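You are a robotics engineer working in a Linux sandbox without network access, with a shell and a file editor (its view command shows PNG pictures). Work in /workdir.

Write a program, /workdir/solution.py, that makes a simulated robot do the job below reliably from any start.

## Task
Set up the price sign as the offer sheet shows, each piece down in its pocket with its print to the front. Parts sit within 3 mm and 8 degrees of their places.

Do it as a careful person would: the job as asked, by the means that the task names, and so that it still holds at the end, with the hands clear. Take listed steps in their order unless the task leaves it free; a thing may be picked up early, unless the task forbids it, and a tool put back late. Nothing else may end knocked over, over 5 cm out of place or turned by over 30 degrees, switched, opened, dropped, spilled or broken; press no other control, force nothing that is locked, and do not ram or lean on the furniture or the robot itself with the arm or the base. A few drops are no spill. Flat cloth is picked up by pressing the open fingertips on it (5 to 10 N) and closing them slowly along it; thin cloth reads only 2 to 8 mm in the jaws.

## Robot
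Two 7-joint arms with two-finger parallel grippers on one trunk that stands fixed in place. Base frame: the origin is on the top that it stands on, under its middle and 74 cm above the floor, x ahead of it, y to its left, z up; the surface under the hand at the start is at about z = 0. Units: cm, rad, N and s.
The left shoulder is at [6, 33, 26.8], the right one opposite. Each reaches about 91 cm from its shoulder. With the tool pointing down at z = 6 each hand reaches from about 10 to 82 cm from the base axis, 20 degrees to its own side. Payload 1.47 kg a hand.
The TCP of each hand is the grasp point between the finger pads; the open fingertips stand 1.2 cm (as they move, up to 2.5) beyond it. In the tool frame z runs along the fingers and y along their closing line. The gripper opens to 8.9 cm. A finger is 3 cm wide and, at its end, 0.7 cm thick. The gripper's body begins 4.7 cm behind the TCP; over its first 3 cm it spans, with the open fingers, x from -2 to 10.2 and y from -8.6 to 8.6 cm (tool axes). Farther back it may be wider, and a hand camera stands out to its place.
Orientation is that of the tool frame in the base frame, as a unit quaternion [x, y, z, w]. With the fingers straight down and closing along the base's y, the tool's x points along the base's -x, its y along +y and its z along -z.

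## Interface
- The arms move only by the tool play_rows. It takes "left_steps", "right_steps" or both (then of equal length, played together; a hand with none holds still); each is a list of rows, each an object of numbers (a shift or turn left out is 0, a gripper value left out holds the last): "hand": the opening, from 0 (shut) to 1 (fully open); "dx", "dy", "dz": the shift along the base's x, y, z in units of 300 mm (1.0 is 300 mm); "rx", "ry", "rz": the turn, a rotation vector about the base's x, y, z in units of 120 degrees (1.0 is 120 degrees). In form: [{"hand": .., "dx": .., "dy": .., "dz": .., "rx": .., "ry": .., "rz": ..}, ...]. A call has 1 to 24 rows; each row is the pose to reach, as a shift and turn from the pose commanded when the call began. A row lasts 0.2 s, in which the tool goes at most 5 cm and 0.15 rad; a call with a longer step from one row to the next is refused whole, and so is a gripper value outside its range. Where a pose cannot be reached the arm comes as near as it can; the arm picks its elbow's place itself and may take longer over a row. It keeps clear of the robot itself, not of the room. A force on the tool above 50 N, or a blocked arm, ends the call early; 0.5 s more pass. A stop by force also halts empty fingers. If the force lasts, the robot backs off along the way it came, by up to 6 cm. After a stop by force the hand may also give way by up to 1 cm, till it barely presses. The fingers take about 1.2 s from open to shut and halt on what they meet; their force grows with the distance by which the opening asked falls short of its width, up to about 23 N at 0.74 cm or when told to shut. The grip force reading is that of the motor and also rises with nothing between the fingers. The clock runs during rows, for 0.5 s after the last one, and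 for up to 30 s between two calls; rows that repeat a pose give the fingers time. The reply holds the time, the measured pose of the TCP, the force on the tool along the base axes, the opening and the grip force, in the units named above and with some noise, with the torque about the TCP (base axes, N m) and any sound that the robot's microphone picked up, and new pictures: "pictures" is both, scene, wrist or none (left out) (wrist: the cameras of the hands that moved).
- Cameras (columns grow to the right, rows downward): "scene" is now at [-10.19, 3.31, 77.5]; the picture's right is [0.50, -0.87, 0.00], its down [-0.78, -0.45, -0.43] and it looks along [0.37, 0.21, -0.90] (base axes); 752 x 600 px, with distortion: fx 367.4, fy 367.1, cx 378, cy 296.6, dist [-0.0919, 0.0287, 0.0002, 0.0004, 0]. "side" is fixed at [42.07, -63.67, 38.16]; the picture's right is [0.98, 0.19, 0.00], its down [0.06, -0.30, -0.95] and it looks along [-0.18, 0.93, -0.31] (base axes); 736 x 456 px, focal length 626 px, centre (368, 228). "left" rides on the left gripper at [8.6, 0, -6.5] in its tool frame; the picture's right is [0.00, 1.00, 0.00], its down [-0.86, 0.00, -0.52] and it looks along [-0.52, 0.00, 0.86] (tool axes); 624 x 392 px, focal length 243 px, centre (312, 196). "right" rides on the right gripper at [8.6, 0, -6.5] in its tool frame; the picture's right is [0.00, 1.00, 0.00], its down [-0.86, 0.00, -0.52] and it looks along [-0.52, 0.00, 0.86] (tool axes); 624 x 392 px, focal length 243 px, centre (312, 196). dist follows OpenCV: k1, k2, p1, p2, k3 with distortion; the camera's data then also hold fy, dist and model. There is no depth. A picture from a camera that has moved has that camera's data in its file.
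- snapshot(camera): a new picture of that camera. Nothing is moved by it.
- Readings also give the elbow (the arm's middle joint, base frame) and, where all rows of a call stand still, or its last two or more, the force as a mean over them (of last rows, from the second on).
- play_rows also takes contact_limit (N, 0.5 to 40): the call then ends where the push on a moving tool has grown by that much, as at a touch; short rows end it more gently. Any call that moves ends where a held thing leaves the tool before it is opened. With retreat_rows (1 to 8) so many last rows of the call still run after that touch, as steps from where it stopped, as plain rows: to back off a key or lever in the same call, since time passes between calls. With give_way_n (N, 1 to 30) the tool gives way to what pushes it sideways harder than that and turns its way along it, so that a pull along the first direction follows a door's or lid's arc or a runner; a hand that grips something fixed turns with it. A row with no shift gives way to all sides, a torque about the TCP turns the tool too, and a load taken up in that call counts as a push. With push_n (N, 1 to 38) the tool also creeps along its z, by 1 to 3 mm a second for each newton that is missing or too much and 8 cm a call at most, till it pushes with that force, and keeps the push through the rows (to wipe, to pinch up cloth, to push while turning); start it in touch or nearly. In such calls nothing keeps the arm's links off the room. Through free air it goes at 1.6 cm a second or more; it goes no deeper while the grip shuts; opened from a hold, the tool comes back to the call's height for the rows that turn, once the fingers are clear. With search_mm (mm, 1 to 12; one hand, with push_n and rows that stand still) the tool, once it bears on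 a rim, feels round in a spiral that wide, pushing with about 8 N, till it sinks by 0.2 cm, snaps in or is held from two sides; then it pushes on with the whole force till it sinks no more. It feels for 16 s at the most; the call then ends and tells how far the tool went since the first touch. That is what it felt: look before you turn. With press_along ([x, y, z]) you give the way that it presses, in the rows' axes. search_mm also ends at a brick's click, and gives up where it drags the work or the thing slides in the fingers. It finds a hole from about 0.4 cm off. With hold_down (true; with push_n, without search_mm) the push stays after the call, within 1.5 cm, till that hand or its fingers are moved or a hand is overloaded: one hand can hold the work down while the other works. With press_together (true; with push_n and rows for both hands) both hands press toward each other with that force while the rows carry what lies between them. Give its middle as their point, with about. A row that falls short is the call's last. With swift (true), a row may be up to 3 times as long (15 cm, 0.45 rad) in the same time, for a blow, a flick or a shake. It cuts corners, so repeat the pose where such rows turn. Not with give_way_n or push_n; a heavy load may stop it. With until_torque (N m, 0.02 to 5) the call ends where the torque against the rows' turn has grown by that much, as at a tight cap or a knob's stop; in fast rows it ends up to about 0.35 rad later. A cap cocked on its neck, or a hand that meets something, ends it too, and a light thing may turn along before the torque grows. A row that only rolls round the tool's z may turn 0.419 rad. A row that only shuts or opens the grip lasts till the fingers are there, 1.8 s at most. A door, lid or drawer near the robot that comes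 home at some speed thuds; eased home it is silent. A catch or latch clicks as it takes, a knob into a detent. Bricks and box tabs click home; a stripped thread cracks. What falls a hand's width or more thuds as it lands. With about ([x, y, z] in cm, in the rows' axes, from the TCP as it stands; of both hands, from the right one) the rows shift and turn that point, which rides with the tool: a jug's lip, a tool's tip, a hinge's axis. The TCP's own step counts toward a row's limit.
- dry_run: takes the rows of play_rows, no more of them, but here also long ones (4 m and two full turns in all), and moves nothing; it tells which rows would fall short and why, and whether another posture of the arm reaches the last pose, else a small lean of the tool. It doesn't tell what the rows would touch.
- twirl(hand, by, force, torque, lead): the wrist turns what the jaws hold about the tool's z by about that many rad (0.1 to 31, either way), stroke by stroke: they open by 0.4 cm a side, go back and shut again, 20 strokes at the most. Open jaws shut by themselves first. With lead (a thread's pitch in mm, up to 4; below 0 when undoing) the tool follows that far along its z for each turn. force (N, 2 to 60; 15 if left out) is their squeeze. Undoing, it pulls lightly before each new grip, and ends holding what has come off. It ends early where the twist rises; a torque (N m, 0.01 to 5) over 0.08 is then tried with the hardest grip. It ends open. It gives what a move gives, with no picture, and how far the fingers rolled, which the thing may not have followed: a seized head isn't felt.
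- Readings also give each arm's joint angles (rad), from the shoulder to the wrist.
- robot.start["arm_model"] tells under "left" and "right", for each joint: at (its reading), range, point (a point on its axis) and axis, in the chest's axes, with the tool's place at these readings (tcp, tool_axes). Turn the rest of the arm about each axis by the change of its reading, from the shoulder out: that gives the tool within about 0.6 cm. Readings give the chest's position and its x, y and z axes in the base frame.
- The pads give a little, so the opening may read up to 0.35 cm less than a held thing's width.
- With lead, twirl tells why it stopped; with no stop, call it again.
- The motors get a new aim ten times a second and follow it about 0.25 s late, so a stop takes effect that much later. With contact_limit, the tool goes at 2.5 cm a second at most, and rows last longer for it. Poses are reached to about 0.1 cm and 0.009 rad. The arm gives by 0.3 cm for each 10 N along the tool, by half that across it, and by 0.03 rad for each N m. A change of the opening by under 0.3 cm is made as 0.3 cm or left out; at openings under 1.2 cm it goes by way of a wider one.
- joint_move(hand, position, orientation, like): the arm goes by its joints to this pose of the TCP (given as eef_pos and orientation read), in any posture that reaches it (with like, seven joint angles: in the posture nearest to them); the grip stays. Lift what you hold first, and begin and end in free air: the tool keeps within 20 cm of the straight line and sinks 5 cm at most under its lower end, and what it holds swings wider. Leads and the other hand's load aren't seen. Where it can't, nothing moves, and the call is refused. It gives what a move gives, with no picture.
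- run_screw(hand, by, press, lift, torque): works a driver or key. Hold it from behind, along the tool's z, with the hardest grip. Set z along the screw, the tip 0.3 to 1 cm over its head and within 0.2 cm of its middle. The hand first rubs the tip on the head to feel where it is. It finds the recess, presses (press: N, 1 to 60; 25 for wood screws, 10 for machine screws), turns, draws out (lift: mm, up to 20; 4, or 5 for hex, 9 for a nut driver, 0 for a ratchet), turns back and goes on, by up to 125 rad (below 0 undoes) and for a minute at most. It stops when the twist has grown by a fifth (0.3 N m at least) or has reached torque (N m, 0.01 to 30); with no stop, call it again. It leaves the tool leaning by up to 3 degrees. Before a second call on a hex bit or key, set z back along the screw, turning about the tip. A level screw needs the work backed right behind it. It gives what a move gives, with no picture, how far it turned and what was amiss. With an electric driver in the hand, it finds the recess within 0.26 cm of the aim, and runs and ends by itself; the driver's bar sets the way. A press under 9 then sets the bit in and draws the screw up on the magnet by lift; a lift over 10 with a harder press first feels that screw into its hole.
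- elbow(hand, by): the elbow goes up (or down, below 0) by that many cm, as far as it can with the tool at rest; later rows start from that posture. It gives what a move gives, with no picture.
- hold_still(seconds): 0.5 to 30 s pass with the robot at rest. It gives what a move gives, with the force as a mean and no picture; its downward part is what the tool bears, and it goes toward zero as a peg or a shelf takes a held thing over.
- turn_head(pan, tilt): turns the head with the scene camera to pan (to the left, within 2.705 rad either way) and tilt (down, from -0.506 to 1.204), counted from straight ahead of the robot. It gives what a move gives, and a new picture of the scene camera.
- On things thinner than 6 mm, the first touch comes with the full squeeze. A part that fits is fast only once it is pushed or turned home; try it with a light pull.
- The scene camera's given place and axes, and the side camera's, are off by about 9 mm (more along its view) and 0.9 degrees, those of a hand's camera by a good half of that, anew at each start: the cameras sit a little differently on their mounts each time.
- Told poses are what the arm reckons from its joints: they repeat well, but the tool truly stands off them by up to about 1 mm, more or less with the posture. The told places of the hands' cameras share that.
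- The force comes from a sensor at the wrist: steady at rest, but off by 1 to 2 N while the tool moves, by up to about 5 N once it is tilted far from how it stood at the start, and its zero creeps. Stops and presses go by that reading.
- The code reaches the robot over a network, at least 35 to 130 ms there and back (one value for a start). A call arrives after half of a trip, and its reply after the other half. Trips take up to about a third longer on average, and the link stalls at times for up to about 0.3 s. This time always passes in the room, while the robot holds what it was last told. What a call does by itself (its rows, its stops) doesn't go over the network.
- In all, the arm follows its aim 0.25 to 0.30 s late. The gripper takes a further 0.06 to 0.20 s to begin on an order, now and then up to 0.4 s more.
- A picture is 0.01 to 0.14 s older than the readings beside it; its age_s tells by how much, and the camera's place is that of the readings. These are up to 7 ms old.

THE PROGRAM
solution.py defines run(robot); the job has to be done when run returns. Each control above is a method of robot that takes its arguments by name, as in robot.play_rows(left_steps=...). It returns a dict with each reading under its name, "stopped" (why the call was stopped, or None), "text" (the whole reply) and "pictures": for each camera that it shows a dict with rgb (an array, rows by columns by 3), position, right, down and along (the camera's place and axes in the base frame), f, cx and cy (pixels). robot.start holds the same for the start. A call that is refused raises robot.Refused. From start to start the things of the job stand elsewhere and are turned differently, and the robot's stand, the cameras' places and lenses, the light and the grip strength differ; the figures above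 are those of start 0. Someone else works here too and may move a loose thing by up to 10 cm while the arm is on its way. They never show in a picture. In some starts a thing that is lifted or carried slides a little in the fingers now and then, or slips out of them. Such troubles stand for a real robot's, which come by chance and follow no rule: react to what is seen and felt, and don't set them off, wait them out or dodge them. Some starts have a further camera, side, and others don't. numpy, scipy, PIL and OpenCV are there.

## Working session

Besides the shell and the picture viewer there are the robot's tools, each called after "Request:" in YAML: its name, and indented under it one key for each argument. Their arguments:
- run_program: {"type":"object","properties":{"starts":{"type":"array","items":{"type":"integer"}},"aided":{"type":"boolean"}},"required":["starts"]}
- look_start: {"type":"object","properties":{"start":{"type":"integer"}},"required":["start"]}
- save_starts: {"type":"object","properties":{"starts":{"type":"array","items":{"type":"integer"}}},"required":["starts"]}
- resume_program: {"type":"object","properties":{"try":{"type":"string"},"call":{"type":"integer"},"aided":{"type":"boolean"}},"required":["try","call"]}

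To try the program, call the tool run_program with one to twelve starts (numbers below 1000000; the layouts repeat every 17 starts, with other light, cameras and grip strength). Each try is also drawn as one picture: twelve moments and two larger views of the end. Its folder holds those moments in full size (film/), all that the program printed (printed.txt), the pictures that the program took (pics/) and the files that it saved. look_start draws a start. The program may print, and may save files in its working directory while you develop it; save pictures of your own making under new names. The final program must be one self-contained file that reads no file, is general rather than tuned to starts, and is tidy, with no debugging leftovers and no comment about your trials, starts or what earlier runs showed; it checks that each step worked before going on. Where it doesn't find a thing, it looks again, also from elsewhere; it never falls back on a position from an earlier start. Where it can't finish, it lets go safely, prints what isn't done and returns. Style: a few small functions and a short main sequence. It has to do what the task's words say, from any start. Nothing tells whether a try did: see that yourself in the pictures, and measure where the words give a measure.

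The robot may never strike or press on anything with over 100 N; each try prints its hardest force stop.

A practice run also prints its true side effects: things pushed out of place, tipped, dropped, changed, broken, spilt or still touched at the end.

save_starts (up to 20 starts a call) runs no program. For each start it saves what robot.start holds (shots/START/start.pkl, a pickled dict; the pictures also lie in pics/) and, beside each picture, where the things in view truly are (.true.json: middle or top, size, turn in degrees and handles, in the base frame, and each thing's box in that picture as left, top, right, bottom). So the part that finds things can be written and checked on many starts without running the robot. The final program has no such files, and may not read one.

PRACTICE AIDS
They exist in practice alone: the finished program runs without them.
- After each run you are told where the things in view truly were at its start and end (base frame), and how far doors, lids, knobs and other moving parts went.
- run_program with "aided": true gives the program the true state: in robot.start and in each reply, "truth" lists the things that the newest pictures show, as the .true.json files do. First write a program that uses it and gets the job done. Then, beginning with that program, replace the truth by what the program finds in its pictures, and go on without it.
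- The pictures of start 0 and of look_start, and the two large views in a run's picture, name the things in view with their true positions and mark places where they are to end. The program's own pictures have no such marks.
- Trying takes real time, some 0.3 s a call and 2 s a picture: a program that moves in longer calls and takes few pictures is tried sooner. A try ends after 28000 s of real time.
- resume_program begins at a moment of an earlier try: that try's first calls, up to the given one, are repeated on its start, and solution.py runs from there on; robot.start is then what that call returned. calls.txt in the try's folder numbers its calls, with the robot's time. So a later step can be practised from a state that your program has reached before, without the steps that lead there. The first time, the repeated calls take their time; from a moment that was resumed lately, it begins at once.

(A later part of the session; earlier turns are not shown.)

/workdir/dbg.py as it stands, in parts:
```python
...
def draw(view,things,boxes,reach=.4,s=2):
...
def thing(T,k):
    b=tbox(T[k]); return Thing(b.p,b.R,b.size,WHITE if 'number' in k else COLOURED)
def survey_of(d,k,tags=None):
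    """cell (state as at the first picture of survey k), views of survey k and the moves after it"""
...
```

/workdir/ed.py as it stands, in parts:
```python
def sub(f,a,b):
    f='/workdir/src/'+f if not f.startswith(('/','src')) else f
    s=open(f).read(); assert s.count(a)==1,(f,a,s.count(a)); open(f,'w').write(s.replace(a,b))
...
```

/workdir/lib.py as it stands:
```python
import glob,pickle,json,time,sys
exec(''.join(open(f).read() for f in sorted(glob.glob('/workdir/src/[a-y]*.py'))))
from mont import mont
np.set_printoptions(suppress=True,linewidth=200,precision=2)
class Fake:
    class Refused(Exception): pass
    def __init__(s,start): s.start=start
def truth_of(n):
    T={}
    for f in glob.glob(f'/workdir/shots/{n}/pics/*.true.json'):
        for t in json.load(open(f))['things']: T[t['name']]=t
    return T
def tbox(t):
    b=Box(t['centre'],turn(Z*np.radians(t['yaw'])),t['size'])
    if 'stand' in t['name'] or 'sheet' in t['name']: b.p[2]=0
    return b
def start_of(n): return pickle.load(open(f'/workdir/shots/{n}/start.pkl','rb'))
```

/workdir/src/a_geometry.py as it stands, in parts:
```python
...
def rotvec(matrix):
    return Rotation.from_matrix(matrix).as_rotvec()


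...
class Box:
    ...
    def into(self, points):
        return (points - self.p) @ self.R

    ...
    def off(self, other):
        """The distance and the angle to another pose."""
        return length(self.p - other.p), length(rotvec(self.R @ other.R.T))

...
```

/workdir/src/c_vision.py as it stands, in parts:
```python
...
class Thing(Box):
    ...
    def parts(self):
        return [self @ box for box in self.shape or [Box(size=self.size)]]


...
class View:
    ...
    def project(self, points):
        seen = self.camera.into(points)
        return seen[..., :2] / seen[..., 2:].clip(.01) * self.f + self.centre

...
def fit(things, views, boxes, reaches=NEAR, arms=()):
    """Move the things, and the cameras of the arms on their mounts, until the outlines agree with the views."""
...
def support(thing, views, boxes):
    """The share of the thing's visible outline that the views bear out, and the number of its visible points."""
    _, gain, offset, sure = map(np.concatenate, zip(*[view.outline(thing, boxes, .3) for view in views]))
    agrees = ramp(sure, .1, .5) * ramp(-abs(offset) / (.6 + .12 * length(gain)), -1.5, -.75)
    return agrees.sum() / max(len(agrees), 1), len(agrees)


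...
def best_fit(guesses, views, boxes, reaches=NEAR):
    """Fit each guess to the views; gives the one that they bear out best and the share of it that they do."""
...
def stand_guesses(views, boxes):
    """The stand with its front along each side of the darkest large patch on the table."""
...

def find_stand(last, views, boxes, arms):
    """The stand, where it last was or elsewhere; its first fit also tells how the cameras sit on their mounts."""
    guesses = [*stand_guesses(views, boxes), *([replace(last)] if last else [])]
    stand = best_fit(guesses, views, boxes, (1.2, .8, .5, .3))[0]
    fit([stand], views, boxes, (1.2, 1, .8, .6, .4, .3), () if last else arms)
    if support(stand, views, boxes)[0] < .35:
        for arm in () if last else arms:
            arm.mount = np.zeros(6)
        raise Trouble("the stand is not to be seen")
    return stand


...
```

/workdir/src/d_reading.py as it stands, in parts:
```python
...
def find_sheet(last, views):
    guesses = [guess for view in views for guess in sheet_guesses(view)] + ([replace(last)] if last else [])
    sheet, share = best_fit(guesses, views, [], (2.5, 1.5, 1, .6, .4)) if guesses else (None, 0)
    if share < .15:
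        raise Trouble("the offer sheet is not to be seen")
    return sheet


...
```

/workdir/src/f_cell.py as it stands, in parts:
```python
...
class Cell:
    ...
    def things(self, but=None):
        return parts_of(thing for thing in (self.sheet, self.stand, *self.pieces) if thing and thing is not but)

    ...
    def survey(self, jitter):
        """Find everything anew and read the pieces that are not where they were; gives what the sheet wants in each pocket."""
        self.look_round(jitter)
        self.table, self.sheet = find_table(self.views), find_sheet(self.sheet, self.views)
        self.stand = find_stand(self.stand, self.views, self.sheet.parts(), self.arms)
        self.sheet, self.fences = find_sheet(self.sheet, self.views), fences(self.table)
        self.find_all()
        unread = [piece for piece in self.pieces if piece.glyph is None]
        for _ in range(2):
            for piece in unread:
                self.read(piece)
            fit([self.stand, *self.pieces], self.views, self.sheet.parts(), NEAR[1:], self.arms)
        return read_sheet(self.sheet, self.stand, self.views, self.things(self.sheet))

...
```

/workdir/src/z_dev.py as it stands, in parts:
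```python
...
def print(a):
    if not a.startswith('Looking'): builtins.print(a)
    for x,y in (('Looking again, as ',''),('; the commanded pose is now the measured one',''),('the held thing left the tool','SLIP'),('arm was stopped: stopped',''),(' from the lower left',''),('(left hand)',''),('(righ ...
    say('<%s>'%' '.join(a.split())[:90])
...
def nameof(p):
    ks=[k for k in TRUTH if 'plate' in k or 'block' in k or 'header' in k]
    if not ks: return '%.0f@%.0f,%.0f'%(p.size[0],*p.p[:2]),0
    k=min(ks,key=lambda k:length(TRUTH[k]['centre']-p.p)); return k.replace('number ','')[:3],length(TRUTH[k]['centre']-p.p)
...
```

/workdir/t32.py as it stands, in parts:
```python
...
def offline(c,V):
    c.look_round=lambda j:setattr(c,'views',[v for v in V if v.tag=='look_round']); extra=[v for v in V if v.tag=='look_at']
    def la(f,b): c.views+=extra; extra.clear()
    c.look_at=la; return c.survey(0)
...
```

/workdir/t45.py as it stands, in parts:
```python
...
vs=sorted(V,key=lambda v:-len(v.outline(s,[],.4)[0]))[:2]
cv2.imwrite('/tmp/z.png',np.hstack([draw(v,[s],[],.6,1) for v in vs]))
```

```bash
cd /workdir && cat src/g_work.py src/z_dev.py; cat t42.py
```

```text
# ---------------------------------------------------------------- moving a piece

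SHORT = .5  # a piece that comes to bear farther above its place than this is not down


def holds(arm, grasp):
    return abs(arm.opening - grasp.width) < .4


def take(cell, arm, piece, grasp):
    """Look at the piece from close by, come down over it and grip it."""
    arm.grip(grasp.opening)
    arm.move([over(piece @ grasp.meet, piece, 2.3)])
    view, surveyed = cell.look(arm), replace(piece)
    fit([piece], cell.views + [view], cell.things(piece))
    cell.confirm(view, piece)
    if piece.off(surveyed)[0] > .7:
        raise Trouble("a piece has been shifted")
    pick = piece @ grasp.meet
    arm.move([over(pick, piece, 1), pick], 1, contact_limit=6)
    arm.grip(0)
    if not holds(arm, grasp):
        arm.grip(grasp.opening)
        raise Trouble("the fingers did not close on the piece")


def lower(arm, place, force):
    """Come down to the pose, or until the held piece bears with that force; tells whether it got there."""
    arm.follow([place.shifted(Z * 2), place.shifted(Z * -.1)], .3, contact_limit=force)
    if arm.opening < THICK / 2:
        raise Trouble("the piece has slipped out")
    return arm.pose.p[2] < place.p[2] + SHORT


def insert(cell, arm, place):
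    """Set the held piece into its pocket; if it bears too early, feel whether it is on the rim or between the walls."""
    cell.confirm(cell.look(arm), cell.stand)
    if not lower(arm, place, 13):
        felt = arm.follow([arm.pose], push_n=10, search_mm=3.5, press_along=[0, 0, -1]) or ""
        if arm.pose.p[2] > place.p[2] + SHORT and "two sides" not in felt:
            raise Trouble("a piece does not go down into its pocket")


def carry(cell, arm, piece, grasp, path, goal):
    """Carry the held piece along the path and set it down at the goal, or else back where it was."""
    pick, place, origin = arm.pose, goal @ grasp.hold, replace(piece)
    try:
        arm.move(path)
        piece.p, piece.R = goal.p + Z * ABOVE, goal.R
        if cell.stand.distance(goal.p * (1, 1, 0)) < 0:
            insert(cell, arm, place)
            piece.p, piece.freedom = goal.p, LOOSE
        else:
            lower(arm, place, 5)
            piece.p, piece.freedom = goal.p, RESTING
    except Trouble:
        piece.p, piece.R = origin.p, origin.R
        if holds(arm, grasp):
            reached = np.argmin([sum(arm.pose.off(pose)) for pose in path])
            arm.move(path[reached::-1])
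            lower(arm, pick, 5)
        raise


def ways(cell, piece, start, goals, variety=0):
    """Goal, arm, grasp, posture and path for each way to move the piece from the start to one of the goals."""
    grasps = sorted(grasps_of(start), key=lambda grasp: grasp.cost + cell.random.uniform(0, variety))
    arms = sorted(cell.arms, key=lambda arm: length(arm.base - .7 * start.p - .3 * cell.stand.p) + cell.random.uniform(0, 60 * variety))
    planner = Planner(start, grasps, {arm: cell.obstacles(arm, piece) for arm in arms}, cell.things(piece))
    return ((goal, *plan) for goal in goals for plan in itertools.islice(planner.plans(goal), 6))


def transfer(cell, piece, choices):
    """Move the piece in the first of the ways that the robot agrees to; gives the goal of that way, or None."""
    for goal, arm, grasp, q, path in itertools.islice(choices, 10):
        pick, place = piece @ grasp.meet, goal @ grasp.hold
        if cell.go(arm, over(pick, piece, 8), [q]) and arm.reaches([pick, *path, place]):
            glyph, piece.glyph = piece.glyph, None  # unless all goes well, it has to be found and read anew
            try:
                take(cell, arm, piece, grasp)
                carry(cell, arm, piece, grasp, path, goal)
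            finally:
                arm.grip(max(arm.opening, grasp.width + 1))
                arm.move([arm.pose.shifted(Z * (height(piece) + 5))])
            cell.confirm(cell.look(arm), piece)
            piece.glyph = glyph
            return goal
    return None


def press_and_pull(arm, path):
    arm.grip(0)
    arm.move([path[1].shifted(Z)])
    try:
        arm.follow([path[1].shifted(-Z)], .3, contact_limit=3)
        arm.follow([arm.pose.shifted(path[2].p - path[1].p)], .5, push_n=4, press_along=[0, 0, -1])
    finally:
        arm.move([arm.pose.shifted(Z * 10)])


def drag(cell, piece):
    """Slide a piece that the fingers cannot get round to a freer place; tells whether there was a way."""
    for arm in sorted(cell.arms, key=lambda arm: length(arm.base - piece.p)):
        boxes = cell.obstacles(arm, piece)
        for path in itertools.islice(pulls(piece, boxes, cell.things(piece) + cell.posts), 40):
            postures = [q for q in arm.postures(path[0], boxes) if arm.can_follow(q, path, boxes)]
            if postures and cell.go(arm, path[0], postures) and arm.reaches(path):
                cell.confirm(cell.look(arm), piece)
                press_and_pull(arm, path)
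                return True
    return False


def free_spots(cell, piece, keep_clear):
    """A few places on the table with room around them, not far from the piece and the stand."""
    spots, boxes = np.mgrid[20:51:6, -54:55:6, :1].reshape(3, -1).T, cell.things(piece) + cell.posts
    reach = np.min([length(spots - arm.base) for arm in cell.arms], 0)
    spots = spots[(reach > 25) & (abs(spots - cell.table.p) < cell.table.size / 2 - 12)[:, 1]]
    room = np.min([box.distance(spots) for box in boxes + [box.grown(3) for box in keep_clear]], 0) - piece.size[0] / 2
    costs = length(spots - piece.p) + length(spots - cell.stand.p) / 2 - 6 * room.clip(None, 9)
    return [spots[index] for index in np.argsort(costs + cell.random.uniform(0, 10, len(costs))) if room[index] > 1.5][:5]


def better_tops(piece, read=True):
    """The piece's axes that, turned up, bring it nearer to standing upright; unread print gets to see the light first."""
    _, flat, upright = upward(piece)
    return [Z] * bool(upright == 0 and (read or not flat)) + [X, -X] * bool(flat or upright < 0)


def resting_poses(piece, tops, spots):
    for top, spot, yaw in itertools.product(tops, spots, np.radians((-90, 0, 180, 90, -45, -135, 45, 135))):
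        pose = Box(spot, turn(Z * yaw) @ turn(np.cross(top, Z) * np.pi / 2 + Y * np.pi * (top[2] < 0)), piece.size)
        yield pose.shifted(Z * (height(pose) / 2 - spot[2]))


def set_aside(cell, piece, keep_clear, variety):
    """Put the piece on a free spot, nearer to upright if it can be, and so that it can be turned on from there."""
    @functools.cache
    def leads_on(stopover):
        tops = better_tops(stopover)
        return not tops or any(ways(cell, piece, stopover, resting_poses(piece, tops, [stopover.p])))

    stopovers = resting_poses(piece, better_tops(piece, piece.glyph is not None) + [upward(piece)], free_spots(cell, piece, keep_clear))
    stopover = transfer(cell, piece, (way for way in ways(cell, piece, piece, stopovers, variety) if leads_on(way[0])))
    cell.stopovers += [stopover] * bool(stopover)
    return bool(stopover)


def bring(cell, piece, goal, variety):
    """Move the piece to the goal, or else take one step toward that; tells whether it got there."""
    others = [other for other in cell.pieces if other is not piece]
    in_the_way = [other for other in others if clearance(other.surface(), [goal]) < .2]
    if not in_the_way and piece.glyph is not None and transfer(cell, piece, ways(cell, piece, piece, [goal], variety)):
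        return True
    ready = piece.glyph is not None and upward(piece)[2] > 0 and cell.has_set_aside(piece)
    for mover in in_the_way or [piece] * (not ready):
        if set_aside(cell, mover, [goal], variety) or drag(cell, mover):
            return False
    hemmed = (goal if ready else piece).shifted(Z * 3)
    for other in sorted(others, key=lambda other: clearance(other.surface(), [hemmed], 9) + cell.random.uniform(0, 2))[:3]:
        if clearance(other.surface(), [hemmed], 9) < 6 and set_aside(cell, other, [goal, piece], variety):
            return False
    raise Trouble("there is no way to take a piece")


# ---------------------------------------------------------------- the job

SURVEYS, TRIES = 60, 24  # the most in all, and the most in a row for one piece


def is_seated(piece, pocket):
    if piece is None or piece.glyph is None:
        return False
    distance, angle = piece.off(pocket)
    return distance < .35 and angle < np.radians(8)


def is_upset(cell, piece, home):
    """Whether a spare piece has been knocked over, spun round or set aside; one that someone else has moved is left alone."""
    distance, angle = piece.off(home)
    spun = distance < 3 and angle > np.radians(25) and piece.glyph is not None and home.glyph is not None
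    return spun or upward(piece)[2] < 1 or cell.has_set_aside(piece)


def open_jobs(cell, wanted):
    """The piece and its goal for each thing still to do: the pockets from the lowest row up, then the spare pieces."""
    cell.homes = cell.homes or [replace(piece) for piece in cell.pieces]
    chosen = match(wanted, cell.pieces)
    spares = match(cell.homes, [piece for piece in cell.pieces if piece not in chosen])
    jobs = {f"filling pocket {number} from the lower left": (piece, pocket)
            for number, (piece, pocket) in enumerate(zip(chosen, wanted), 1) if not is_seated(piece, pocket)}
    return jobs | {f"putting back the spare piece at {home.p[:2].round()}": (piece, home)
                   for piece, home in zip(spares, cell.homes) if piece and is_upset(cell, piece, home)}


def work(cell, jobs, tries):
    """Do the jobs in turn, the one last begun first, until one of them calls for a new survey."""
    for name, (piece, goal) in sorted(jobs.items(), key=lambda job: -tries[job[0]]):
        if tries[name] < TRIES:
            tries[name] += 1
            if piece is None:
                raise Trouble(f"no piece is to be seen for {name}")
            if not bring(cell, piece, goal, variety=min(.1 * (tries[name] - 1), 1)):
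                return
            del tries[name]


def run(robot):
    cell, tries, jobs = Cell(robot), collections.Counter(), {"surveying the table": None}
    for survey in range(SURVEYS):
        try:
            jobs = open_jobs(cell, cell.survey(jitter=survey > 0))
            if all(tries[name] >= TRIES for name in jobs):
                break
            work(cell, jobs, tries)
        except Trouble as trouble:
            print(f"Looking again, as {trouble}.")
    for arm in cell.arms:
        with contextlib.suppress(Trouble):
            cell.park(arm)
    print(f"Not done: {'; '.join(jobs)}." if jobs else "The sign is set up.")

# ---- dev harness
import pickle,time,traceback,sys,builtins
DROP=.3; SURVEYS=22
LOG=[]; OUT=open('out.txt','w'); TRUTH={}; NOW=[0]; SURV=[0]; DONE=set(); RNG=[None]
def say(*a): OUT.write(' '.join(map(str,a))+' '); OUT.flush()
def print(a):
    if not a.startswith('Looking'): builtins.print(a)
    for x,y in (('Looking again, as ',''),('; the commanded pose is now the measured one',''),('the held thing left the tool','SLIP'),('arm was stopped: stopped',''),(' from the lower left',''),('(left hand)',''),('(right hand)','')): a=a.replace(x,y)
    say('<%s>'%' '.join(a.split())[:90])
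np.set_printoptions(suppress=True,linewidth=200,precision=1)
class Spy:
    def __init__(s,robot): s.robot=robot; s.start=robot.start; s.Refused=robot.Refused; s.n=0
    def __getattr__(s,k):
        f=getattr(s.robot,k)
        def g(**kw):
            try: r=f(**kw)
            except s.robot.Refused as e: say('REF' if k=='joint_move' else 'REFUSED '+str(e)[:150]); raise
            s.n+=k!='dry_run'
            for t in r.get('truth') or []: TRUTH[t['name']]=t
            NOW[0]=r.get('t',NOW[0]); st=r.get('stopped') or ''
            if 'search_mm' in kw: say('search')
            elif 'passed its limit' in st or 'block' in st: say('FORCE',k,'c%d'%s.n,st[:90])
            if k=='dry_run' and 'fall short' in r['text']: say('short')
            if k=='snapshot': s.last=r
            return r
        return g
def dump(b): return None if b is None else dict(p=b.p,R=b.R,size=b.size,kind=b.kind,free=b.freedom,glyph=b.glyph,colour=b.colour)
_look=Cell.look
def look(self,arm):
    v=_look(self,arm); r=arm.robot.last; pic=dict(r['pictures'][arm.name]); pic['rgb']=cv2.imencode('.png',pic['rgb'][:,:,::-1])[1]
    LOG.append(dict(tag=sys._getframe(1).f_code.co_name,survey=SURV[0],arm=arm.name,pic=pic,tool=(arm.pose.p,arm.pose.R),w=arm.opening,q=arm.joints,oq=self.other(arm).joints,truth=r.get('truth'),t=arm.reading['t'],mount=arm.mount.copy(),blinds=[(b.p,b.R,b.size) for b in v.blinds],
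      pieces=[dump(p) for p in self.pieces],stand=dump(self.stand),sheet=dump(self.sheet)))
    return v
Cell.look=look
def nameof(p):
    ks=[k for k in TRUTH if 'plate' in k or 'block' in k or 'header' in k]
    if not ks: return '%.0f@%.0f,%.0f'%(p.size[0],*p.p[:2]),0
    k=min(ks,key=lambda k:length(TRUTH[k]['centre']-p.p)); return k.replace('number ','')[:3],length(TRUTH[k]['centre']-p.p)
def stance(b):
    u=upward(b); return ('U' if u[2]>0 else 'D' if u[2]<0 else 'E' if u[0] else 'F' if u[1]<0 else 'B')+('~%.0f'%np.degrees(np.arccos(min(1,abs(b.R[2]).max()))) if abs(b.R[2]).max()<.985 else '')
_survey=Cell.survey
def survey(self,jitter):
    SURV[0]+=1; say('\nS%d c%d'%(SURV[0],self.arms[0].robot.n)); W=_survey(self,jitter)
    ch=match(W,self.pieces); odd=[]
    for p in self.pieces:
        k,e=nameof(p); i=ch.index(p) if p in ch else None; near=self.stand.distance(p.p*(1,1,0))<3; seated=i is not None and is_seated(p,W[i])
        if e>.3 or p.glyph is None or stance(p)!='U' or (i is not None and mismatch(p,W[i])>.22) or (near and not seated):
            odd.append('%s %s%s e%.1f%s%s'%(k,stance(p),'?'*(p.glyph is None),e,' at%s'%self.stand.into(p.p) if near else '','' if i is None or p.glyph is None or mismatch(p,W[i])<.22 else ' mis%.2f'%mismatch(p,W[i])))
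    names=' '.join(nameof(p)[0] if p else 'NONE' for p in ch)
    say('[%s%s%s]'%('n%d '%len(self.pieces)*(len(self.pieces)!=13),names+' ' if (TRUTH or 'NONE' in names) and names!='jui fou sev fiv col two eig zer off' else '','|'.join(odd)))
    return W
Cell.survey=survey
_carry=carry
def carry(cell,arm,piece,grasp,path,goal):
    P=cell.stand.distance(goal.p*(1,1,0))<0; k=nameof(piece)[0]; l,r=np.degrees(grasp.style[4:])
    say(k+(':%s>%s'%(stance(piece),'P' if P else stance(goal)) if stance(piece)!='U' or not P else '')+('(%s%.0f,%.0f)'%(arm.name[0],l,r) if abs(l)>20 or r else ''))
    key=tuple(goal.p.round(-0)//3)
    if P and DROP and k not in DONE and not DONE.add(k) and RNG[0].uniform()<DROP:
        poses=subdivide(path,1,.1); near=[i for i,q in enumerate(poses) if cell.stand.distance((q@grasp.hold.inverse()).p*(1,1,0))<3]; n=RNG[0].choice(near)
        arm.move([q for q in path if min(range(len(poses)),key=lambda i:sum(poses[i].off(q)))<n]+[poses[n]]); arm.grip(3); raise Trouble('DROP%s'%cell.stand.into((poses[n]@grasp.hold.inverse()).p))
    _carry(cell,arm,piece,grasp,path,goal); r=arm.pose.p-(goal@grasp.hold).p
    if abs(r).max()>.4: say('res',r)
_pp=press_and_pull
def press_and_pull(arm,path):
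    say('DRAG',path[2].p-path[1].p,'c%d'%arm.robot.n); _pp(arm,path)
_run=run
def run(robot):
    robot=Spy(robot); RNG[0]=np.random.default_rng(int(robot.start['pictures']['scene']['rgb'].sum()))
    try: _run(robot)
    except Exception: say(traceback.format_exc()); print('EXCEPTION')
    finally: say('END t',NOW[0],'cpu',round(time.process_time()),'\n'); pickle.dump(dict(log=LOG,start={k:v for k,v in robot.start.items() if k!='pictures'}),open('log.pkl','wb'))
# pieces only: anomalies against the truth
from dbg import *
import lib
G=lib.__dict__; _g=G['guess_piece']; C=[]
def guess(*r):
    q,s=_g(*r); C.append((q,s)); return q,s
G.update(guess_piece=guess)
for a in sys.argv[1:]:
    r,k=a.split(':'); d=glob.glob('runs/'+r.replace('_','_start'))[0]; c,V=survey_of(d,k,['look_round']); T=V[-1].T; t0=time.time(); C.clear()
    c.sheet=find_sheet(c.sheet,V); sheet=c.sheet.parts()
    c.stand=find_stand(c.stand,V,sheet,c.arms); known=still_there([q for q in c.pieces if q.glyph is not None],V,sheet+c.stand.parts())
    c.sheet=find_sheet(c.sheet,V); sheet=c.sheet.parts(); P,D=find_pieces(known,V,c.stand,sheet+c.posts,c.random); err=lambda q:length(T[nameof(T,q)]['centre']-q.p); nm=lambda k:k.replace('number ','')[:3]
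    miss=[nm(k) for k in T if 'stand' not in k and 'sheet' not in k and min(length(q.p-T[k]['centre']) for q in P)>.45]
    print(a,'%.0fs n%d'%(time.time()-t0,len(P)),'MISS '+' '.join(miss) if miss else '','D',*[x.round() for x in D],' '.join('%s%s:%.2f/e%.1f%s'%('+' if q in P else '-',nm(nameof(T,q)),s,err(q),'L'*int(q.freedom[2,2])) for q,s in C if (q in P and (s<.65 or err(q)>.3 or q.freedom[2,2])) or (q not in P and s>.4 and err(q)>.45)),flush=True)
```

```bash
cd /workdir && cat dbg.py lib.py ed.py t36.py t32.py
```

```text
from lib import *
def setq(a,q,w=8.89,tool=None):
    t=Box(*tool) if tool else a.forward(q)[0]; a.reading={a.name+'_joint angles':q,a.name+'_eef_pos':t.p,a.name+'_orientation':Rotation.from_matrix(t.R).as_quat(),a.name+'_grip_width':w}
def draw(view,things,boxes,reach=.4,s=2):
    im=cv2.resize(np.uint8(view.rgb[:,:,::-1]),None,fx=s,fy=s,interpolation=cv2.INTER_CUBIC)
    for t in things:
        P,g,off,sure=view.outline(t,boxes+parts_of(o for o in things if o is not t),reach)
        if not len(P): continue
        uv=view.project(P); uv2=view.project(P+g/length(g)[:,None]**2*off[:,None])
        for a,b,w in zip(uv,uv2,sure):
            a=tuple(np.int32((a+.5)*s)); b=tuple(np.int32((b+.5)*s))
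            if w>.1: cv2.line(im,a,b,(0,int(255*w),255-int(255*w)),1)
            cv2.circle(im,a,1,(0,255,255) if w>.1 else (255,0,255),-1)
    return im
def kinds(view,boxes):
    k=view.kinds; im=k[...,0:1]*np.array([255,255,255])+k[...,1:2]*np.array([0,0,255])+k[...,3:]*np.array([200,120,0])
    m=view.over_table(boxes)[...,None]; return np.uint8(im*(.5+.5*m)+(1-m)*np.array([0,60,0]))
def oldviews(d):
    from dev import loadlog
    L=loadlog(d); r=Fake(L['start']); arms=[Arm(r,n) for n in('left','right')]; T={}; views=[]
    for t in L['start']['truth']: T[t['name']]=t
    for e in L['log']:
        if e['tag']!='survey': continue
        for t in e['truth']: T[t['name']]=t
        a=arms[e['arm']=='right']; setq(a,e['q'],e['w'],e['tool'])
        views.append(View(a,e['pic'],POST+arms[0].column+arms[1].column+a.links()[:-1]+[a.pose@f for f in fingers(e['w'])]))
    return arms,views,T,L
def newviews(d,tags=None):
    from dev import loadlog
    L=loadlog(d); r=Fake(L['start']); c=Cell(r); T={}; views=[]
    for t in L['start'].get('truth') or []: T[t['name']]=t
    for e in L['log']:
        if tags and e['tag'] not in tags: continue
        if e['tag'] in('look_round','look_at'):
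            for t in e['truth'] or []: T.setdefault(t['name'],t)
        a=c.arms[e['arm']=='right']; setq(a,e['q'],e['w'],e['tool'])
        v=View(a,e['pic'],[Box(*b) for b in e['blinds']]); v.e=e; views.append(v)
    for a in c.arms: a.table_colour=table_colour([v for v in views if v.arm is a][:7])
    return c,views,T,L
def undump(d,**kw): return None if d is None else Thing(d['p'],d['R'],d['size'],d['kind'],d['free'],colour=d['colour'],glyph=d['glyph'],**kw)
def thing(T,k):
    b=tbox(T[k]); return Thing(b.p,b.R,b.size,WHITE if 'number' in k else COLOURED)
def survey_of(d,k,tags=None):
    """cell (state as at the first picture of survey k), views of survey k and the moves after it"""
    L=pickle.load(open(f'{d}/s/{k}.pkl','rb')); c=Cell(Fake(L['start'])); views=[]
    for e in L['log']:
        if tags and e['tag'] not in tags: continue
        e['pic']['rgb']=cv2.imdecode(e['pic']['rgb'],1)[:,:,::-1].copy()
        a=c.arms[e['arm']=='right']; setq(a,e['q'],e['w'],e['tool'])
        v=View(a,e['pic'],[Box(*b) for b in e['blinds']]); v.e=e; v.tool=a.pose; v.T=e['T']; v.tag=e['tag']; views.append(v)
    for a in c.arms:
        own=[v for v in views if v.arm is a and v.tag=='look_round']
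        if own: a.table_colour=table_colour(own); a.mount=own[0].e['mount']
    state(c,views[0]); return c,views
def state(c,v):
    e=v.e; c.pieces=[undump(p) for p in e['pieces']]; c.stand=undump(e['stand'],shape=TIERS+RIMS); c.sheet=undump(e['sheet'],shape=SHEET); v.arm.mount=e['mount']
def nameof(T,p):
    k=min((k for k in T if 'stand' not in k and 'sheet' not in k),key=lambda k:length(T[k]['centre']-p.p)); return k
import glob,pickle,json,time,sys
exec(''.join(open(f).read() for f in sorted(glob.glob('/workdir/src/[a-y]*.py'))))
from mont import mont
np.set_printoptions(suppress=True,linewidth=200,precision=2)
class Fake:
    class Refused(Exception): pass
    def __init__(s,start): s.start=start
def truth_of(n):
    T={}
    for f in glob.glob(f'/workdir/shots/{n}/pics/*.true.json'):
        for t in json.load(open(f))['things']: T[t['name']]=t
    return T
def tbox(t):
    b=Box(t['centre'],turn(Z*np.radians(t['yaw'])),t['size'])
    if 'stand' in t['name'] or 'sheet' in t['name']: b.p[2]=0
    return b
def start_of(n): return pickle.load(open(f'/workdir/shots/{n}/start.pkl','rb'))
def sub(f,a,b):
    f='/workdir/src/'+f if not f.startswith(('/','src')) else f
    s=open(f).read(); assert s.count(a)==1,(f,a,s.count(a)); open(f,'w').write(s.replace(a,b))
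def between(f,a,b,new):
    f='/workdir/src/'+f if not f.startswith(('/','src')) else f
    s=open(f).read(); i=s.index(a); j=s.index(b,i) if b else len(s); open(f,'w').write(s[:i]+new+s[j:])
# offline logic test: random drops on the table, ideal execution
from t16 import *
import lib
G=lib.__dict__; NOTE=[]; CELL_=[None]
def fake_carry(cell,arm,piece,grasp,path,goal):
    NOTE.append('%s%s>%s(%s l%d r%d)'%('' if piece is cell.target else 'OTHER',stance(piece),'P' if goal.p[2]>3 and cell.stand.distance(goal.p*(1,1,0))<0 else stance(goal),arm.name[0],np.degrees(grasp.style[4]),np.degrees(grasp.style[5]))); piece.p,piece.R=goal.p,goal.R
def fake_drag(arm,path):
    piece=min(CELL_[0].pieces,key=lambda p:length(p.p[:2]-path[1].p[:2]))
    way=path[2].p-path[1].p; NOTE.append('drag%.0f'%length(way)); piece.p=piece.p+way
    if not upward(piece)[1] and abs(way@piece.R[:,1])>.3*length(way):
        s=np.sign(way@piece.R[:,1]); h=height(piece); piece.R=turn(np.cross(Z,piece.R[:,1]*s)*np.pi/2)@piece.R; piece.p[2]=.7; NOTE.append('tips')
def stance(b):
    u=upward(b); return 'U' if u[2]>0 else 'D' if u[2]<0 else 'E' if u[0] else 'F' if u[1]<0 else 'B'
G.update(carry=fake_carry,take=lambda *a:None,press_and_pull=fake_drag)
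Cell.go=lambda s,*a:True; Cell.look=lambda s,a:None; Cell.confirm=lambda *a:None
Arm.reaches=lambda *a:True; Arm.grip=lambda *a:None; Arm.move=lambda *a,**k:None
def scenario(seed):
    r=np.random.default_rng(seed); n=seed%17; c,P=world(n); c.table=Box((32.5,c.stand.p[1]*.5,0),size=(84,122,0)); c.fences=fences(c.table)
    i=r.choice([0,1,2,3,4,4,5,6,7,8,8,8]); 
    if ORDER[i] not in P: return None
    for k,pk in zip(ORDER[:i],POCKETS):
        if k in P: g=c.stand@pk; P[k].p,P[k].R=g.p,g.R
    p=c.target=P[ORDER[i]]; goal=c.stand@POCKETS[i]; home=p.p.copy()
    for q in c.pieces: q.glyph=1
    while True:
        R=turn(Z*r.uniform(0,6.3))@[np.eye(3),turn(X*np.pi/2),turn(X*-np.pi/2),turn(X*np.pi/2),turn(X*-np.pi/2),turn(Y*np.pi/2),turn(Y*np.pi)][r.integers(7 if p.size[0]<4 else 5)]
        s=r.uniform(0,1); p.R=R; p.p=(home*(1-s)+goal.p*s+r.normal(0,4,3))*(1,1,0)+Z*height(p)/2
        if clearance(p.surface(.5),c.things(p)+c.posts)>0.05 and min(clearance(b.surface(.7),[p]) for b in c.things(p))>0: return c,p,goal,n,ORDER[i]
if __name__=='__main__':
  stats=collections.Counter()
  for seed in eval(sys.argv[1]):
    s=scenario(seed)
    if s is None: continue
    c,p,goal,n,k=s; NOTE.clear(); CELL_[0]=c; t0=time.time(); head='%d %s %s %s gap %.1f:'%(seed,k.replace('number ','')[:5],stance(p),p.p[:2].round(),clearance(p.surface(),c.things(p)+c.posts,9)); ok=False
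    try:
        for step in range(7):
            p.glyph=None if stance(p)=='B' or (stance(p)!='F' and c.stand.distance(p.out(Y*-4))<0 and p.p[2]<3) else 1
            if bring(c,p,goal,.1*step): ok=True; break
    except Trouble as e: NOTE.append('NOWAY')
    stats['ok' if ok else 'fail']+=1; stats['moves']+=len(NOTE)
    if not ok or len(NOTE)>int(sys.argv[2]) or time.time()-t0>40: print(head,' '.join(NOTE),'%.0fs'%(time.time()-t0),flush=True)
  print(dict(stats))
# offline survey (no robot moves) on logged surveys; 'fresh' = no carry-over
from dbg import *
def offline(c,V):
    c.look_round=lambda j:setattr(c,'views',[v for v in V if v.tag=='look_round']); extra=[v for v in V if v.tag=='look_at']
    def la(f,b): c.views+=extra; extra.clear()
    c.look_at=la; return c.survey(0)
def report(c,W,T):
    ch=match(W,c.pieces); o=[]
    for p in c.pieces:
        k=nameof(T,p); e=length(T[k]['centre']-p.p); i=ch.index(p) if p in ch else None; off=p.off(W[i]) if i is not None else (9,0)
        if e>.25 or p.glyph is None or upward(p)[2]<1 or (i is not None and mismatch(p,W[i])>.15) or (off[0]<3 and (off[0]>.2 or off[1]>.08)):
            o.append('%s e%.2f up%s%s%s'%(k.replace('number ','')[:5],e,upward(p).astype(int),' UNREAD'*(p.glyph is None),'' if i is None else ' mis %.2f off %.2f/%.0f'%(mismatch(p,W[i]),off[0],np.degrees(off[1]))))
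    return '%d st %.2f %s | %s'%(len(c.pieces),c.stand.off(thing(T,'price sign stand'))[0],''.join(nameof(T,p).replace('number ','')[:2] if p else '--' for p in ch),' | '.join(o))
if __name__=='__main__':
  for a in sys.argv[2:]:
    r,k=a.split(':'); d=glob.glob('runs/'+r.replace('_','_start'))[0]; c,V=survey_of(d,k,['look_round','look_at']); t0=time.time()
    if sys.argv[1]=='fresh': c.pieces=[]; c.stand=None
    try: W=offline(c,V); print(a,'%.0fs'%(time.time()-t0),report(c,W,V[-1].T),flush=True)
    except Trouble as e: print(a,e)
```

```bash
cd /workdir && cat > t46.py <<'E'
# stand support over logged surveys
from dbg import *
import os
for a in sys.argv[1:]:
    r,k=a.split(':'); d=glob.glob('runs/'+r.replace('_','_start'))[0]
    if not os.path.exists(f'{d}/s/{k}.pkl'): continue
    c,V=survey_of(d,k,['look_round']); T=V[-1].T
    sheet=find_sheet(c.sheet,V).parts()
    guesses=[*stand_guesses(V,sheet),*([replace(c.stand)] if c.stand else [])]
    st,sh=best_fit(guesses,V,sheet,(1.2,.8,.5,.3)); e0=st.off(thing(T,'price sign stand'))
    fit([st],V,sheet,(1.2,1,.8,.6,.4,.3))
    s,n=support(st,V,sheet); P=[q for q in c.pieces if q.glyph is not None]
    print(a,'%.2f e%.2f -> %.2f n%d e%.2f; with pieces %.2f'%(sh,e0[0],s,n,st.off(thing(T,'price sign stand'))[0],support(st,V,sheet+P)[0]),'others',[round(support(g,V,sheet)[0],2) for g in guesses if g is not st],[a.mount.round(2)[:3] for a in c.arms],flush=True)
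E
OMP_NUM_THREADS=1 timeout 500 python3 t46.py 013_19:{9,10,11,12} 013_12:{6,9,12} 013_14:{5,8,11}; ls runs/013_start19/s
```

```text
013_19:9 0.54 e0.13 -> 0.54 n1472 e0.14; with pieces 0.67 others [np.float64(0.54), np.float64(0.11), np.float64(0.26), np.float64(0.09)] [array([ 0.23,  0.47, -0.15]), array([-0.05,  0.09,  0.51])]
013_19:10 0.53 e0.08 -> 0.53 n1649 e0.08; with pieces 0.68 others [np.float64(0.53), np.float64(0.1), np.float64(0.27), np.float64(0.1)] [array([ 0.38,  0.47, -0.17]), array([-0.05,  0.02,  0.45])]
013_19:11 0.35 e0.29 -> 0.35 n1246 e0.29; with pieces 0.52 others [np.float64(0.35), np.float64(0.1), np.float64(0.22), np.float64(0.09)] [array([ 0.28,  0.47, -0.19]), array([-0.1 ,  0.15,  0.54])]
013_12:6 0.74 e0.15 -> 0.74 n1549 e0.15; with pieces 0.74 others [np.float64(0.08), np.float64(0.2), np.float64(0.08), np.float64(0.74)] [array([ 0.21,  0.25, -1.  ]), array([ 0.06, -0.19,  0.88])]
013_12:9 0.52 e0.07 -> 0.52 n1632 e0.07; with pieces 0.68 others [np.float64(0.52), np.float64(0.11), np.float64(0.21), np.float64(0.08)] [array([ 0.11,  0.3 , -0.95]), array([ 0.06, -0.14,  0.85])]
013_12:12 0.49 e0.15 -> 0.50 n1409 e0.15; with pieces 0.63 others [np.float64(0.49), np.float64(0.13), np.float64(0.13), np.float64(0.08)] [array([ 0.2 ,  0.34, -1.06]), array([ 0.12, -0.1 ,  0.8 ])]
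1.pkl
10.pkl
11.pkl
2.pkl
3.pkl
4.pkl
5.pkl
6.pkl
7.pkl
8.pkl
9.pkl
```

```bash
cd /workdir && cat > t46.py <<'E'
# stand support over logged surveys
from dbg import *
import os
for a in sys.argv[1:]:
    r,k=a.split(':'); d=glob.glob('runs/'+r.replace('_','_start'))[0]
    if not os.path.exists(f'{d}/s/{k}.pkl'): continue
    c,V=survey_of(d,k,['look_round']); T=V[-1].T
    c.sheet=find_sheet(c.sheet,V); B=c.things(c.stand)
    guesses=[*stand_guesses(V,B),*([replace(c.stand)] if c.stand else [])]
    st,sh=best_fit(guesses,V,B,(1.2,.8,.5,.3)); e0=st.off(thing(T,'price sign stand'))
    fit([st],V,B,(1.2,1,.8,.6,.4,.3))
    s,n=support(st,V,B)
    print(a,'%.2f n%d e%.2f'%(s,n,st.off(thing(T,'price sign stand'))[0]),'all',*['%.2f'%support(g,V,B)[0] for g in guesses],flush=True)
E
OMP_NUM_THREADS=1 timeout 550 python3 t46.py 013_19:{9,11} 013_12:{9,12} 013_14:{8,11} 013_13:{6,8,10,12,14,18} 013_22:{10,14,20} 013_15:{5,7,9}
```

```text
013_19:9 0.66 n1067 e0.13 all 0.66 0.11 0.29 0.10 0.67
013_19:11 0.52 n734 e0.27 all 0.17 0.11 0.22 0.10 0.52
013_12:9 0.69 n1221 e0.07 all 0.69 0.11 0.20 0.09 0.68
013_12:12 0.63 n963 e0.17 all 0.28 0.12 0.13 0.09 0.63
013_13:6 0.73 n1375 e0.10 all 0.73 0.12 0.25 0.10 0.73
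013_13:8 0.61 n1512 e0.15 all 0.13 0.12 0.10 0.20 0.61
013_13:10 0.66 n1687 e0.14 all 0.11 0.10 0.10 0.21 0.66
013_13:12 0.67 n1566 e0.15 all 0.12 0.09 0.11 0.21 0.67
013_13:14 0.67 n1424 e0.14 all 0.12 0.08 0.10 0.20 0.67
013_13:18 0.73 n1390 e0.16 all 0.08 0.73 0.11 0.24 0.73
013_22:10 0.78 n1399 e0.09 all 0.71 0.11 0.25 0.11 0.78
013_22:14 0.73 n1131 e0.06 all 0.33 0.10 0.28 0.10 0.73
013_22:20 0.77 n1271 e0.03 all 0.42 0.11 0.30 0.11 0.77
013_15:5 0.68 n1213 e0.02 all 0.47 0.12 0.21 0.11 0.68
```

```bash
cd /workdir && python3 - <<'E'
from ed import *
sub('c_vision.py','''def find_stand(last, views, boxes, arms):
    """The stand, where it last was or elsewhere; its first fit also tells how the cameras sit on their mounts."""
    guesses = [*stand_guesses(views, boxes), *([replace(last)] if last else [])]
''','''def find_stand(last, views, sheet, pieces, arms):
    """The stand, where it last was or elsewhere; its first fit also tells how the cameras sit on their mounts."""
    guesses, boxes = [*stand_guesses(views, sheet.parts()), *([replace(last)] if last else [])], sheet.parts() + pieces
''')
sub('f_cell.py','find_stand(self.stand, self.views, self.sheet.parts(), self.arms)','find_stand(self.stand, self.views, self.sheet, self.pieces, self.arms)')
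E
sed -i 's/find_stand(c.stand,V,sheet,c.arms)/find_stand(c.stand,V,c.sheet,c.pieces,c.arms)/' t42.py
OMP_NUM_THREADS=1 timeout 550 python3 t32.py keep 013_19:{10,11} 013_12:12 013_14:11 013_13:{8,10}
```

```text
013_19:10 12s 13 st 0.10 jufoseficotweizeof | eight e0.09 up[0 0 1] mis 0.16 off 0.20/1
013_19:11 12s 13 st 0.25 jufoseficotweizeof | offer e0.10 up[0 0 1] mis 0.08 off 0.24/1 | five  e0.06 up[0 0 1] mis 0.07 off 0.25/2 | eight e0.10 up[0 0 1] mis 0.06 off 0.26/0 | zero  e0.09 up[0 0 1] mis 0.06 off 0.29/2
013_12:12 27s 13 st 0.11 jufoseficotweizeof | cola  e0.13 up[0 0 1] mis 0.08 off 0.22/3 | eight e0.18 up[0 0 1] mis 0.16 off 0.10/1 | offer e0.13 up[0 0 1] mis 0.19 off 17.21/1Traceback (most recent call last):
  File "/workdir/t32.py", line 16, in <module>
    r,k=a.split(':'); d=glob.glob('runs/'+r.replace('_','_start'))[0]; c,V=survey_of(d,k,['look_round','look_at']); t0=time.time()
                                                                           ~~~~~~~~~^^^^^^^^^^^^^^^^^^^^^^^^^^^^^^
  File "/workdir/dbg.py", line 45, in survey_of
    L=pickle.load(open(f'{d}/s/{k}.pkl','rb')); c=Cell(Fake(L['start'])); views=[]
                  ~~~~^^^^^^^^^^^^^^^^^^^^^^^
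FileNotFoundError: [Errno 2] No such file or directory: 'runs/013_start14/s/11.pkl'
```

```bash
cd /workdir && cat > t47.py <<'E'
from t32 import *
r,k=sys.argv[1].split(':'); d=glob.glob('runs/'+r.replace('_','_start'))[0]; c,V=survey_of(d,k,['look_round','look_at']); T=V[-1].T
s0=replace(c.stand); tr=thing(T,'price sign stand'); print('last',tr.into(s0.p),rotvec(tr.R.T@s0.R))
W=offline(c,V); print('new',tr.into(c.stand.p),rotvec(tr.R.T@c.stand.R))
for p in c.pieces: print(nameof(T,p)[:12],(p.p-T[nameof(T,p)]['centre'])@tr.R,tr.into(np.array(T[nameof(T,p)]['centre'])))
ims=[]
for v in c.views:
    uv=v.project(c.stand.p+Z*6)
    if not(60<uv[0]<564 and 40<uv[1]<350): continue
    im=draw(v,[c.stand],c.things(c.stand)); x,y=np.int32(uv*2); im=cv2.copyMakeBorder(im,300,300,300,300,0)[y+100:y+500,x+60:x+540]; ims.append(np.uint8(255*(im/255)**.6))
ims=ims[:6]; cv2.imwrite('/tmp/z.png',np.vstack([np.hstack(ims[:3]),np.hstack(ims[3:6])]))
E
OMP_NUM_THREADS=1 timeout 550 python3 t47.py 013_19:11
```

```text
last [-0.   0.1  0. ] [0.   0.   0.01]
new [0.05 0.25 0.  ] [0.   0.   0.01]
offer header [ 0.08  0.02 -0.06] [ 0.   5.  12.4]
juice plate [-0.01  0.17 -0.05] [-7. -5.  4.]
tea plate [-0.03  0.14  0.  ] [-35.2  -8.8   2.4]
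water plate [0.02 0.13 0.  ] [-21.2   0.5   2.4]
number two b [ 0.05 -0.02  0.06] [0.3 0.1 8.2]
number one b [0.   0.04 0.  ] [34.8 -0.8  2.4]
number three [-0.02  0.05  0.  ] [27.3 -9.   2.4]
number four  [ 0.   -0.02  0.03] [ 0.3 -4.9  4. ]
number seven [-0.03  0.1   0.06] [ 5.6 -5.   4. ]
number five  [-0.    0.05  0.03] [ 9.8 -5.   4. ]
cola plate [ 0.04 -0.03 -0.02] [-7.   0.1  8.2]
number eight [0.04 0.03 0.08] [ 5.5 -0.   8.2]
number zero  [0.07 0.01 0.05] [ 9.7 -0.   8.2]
```

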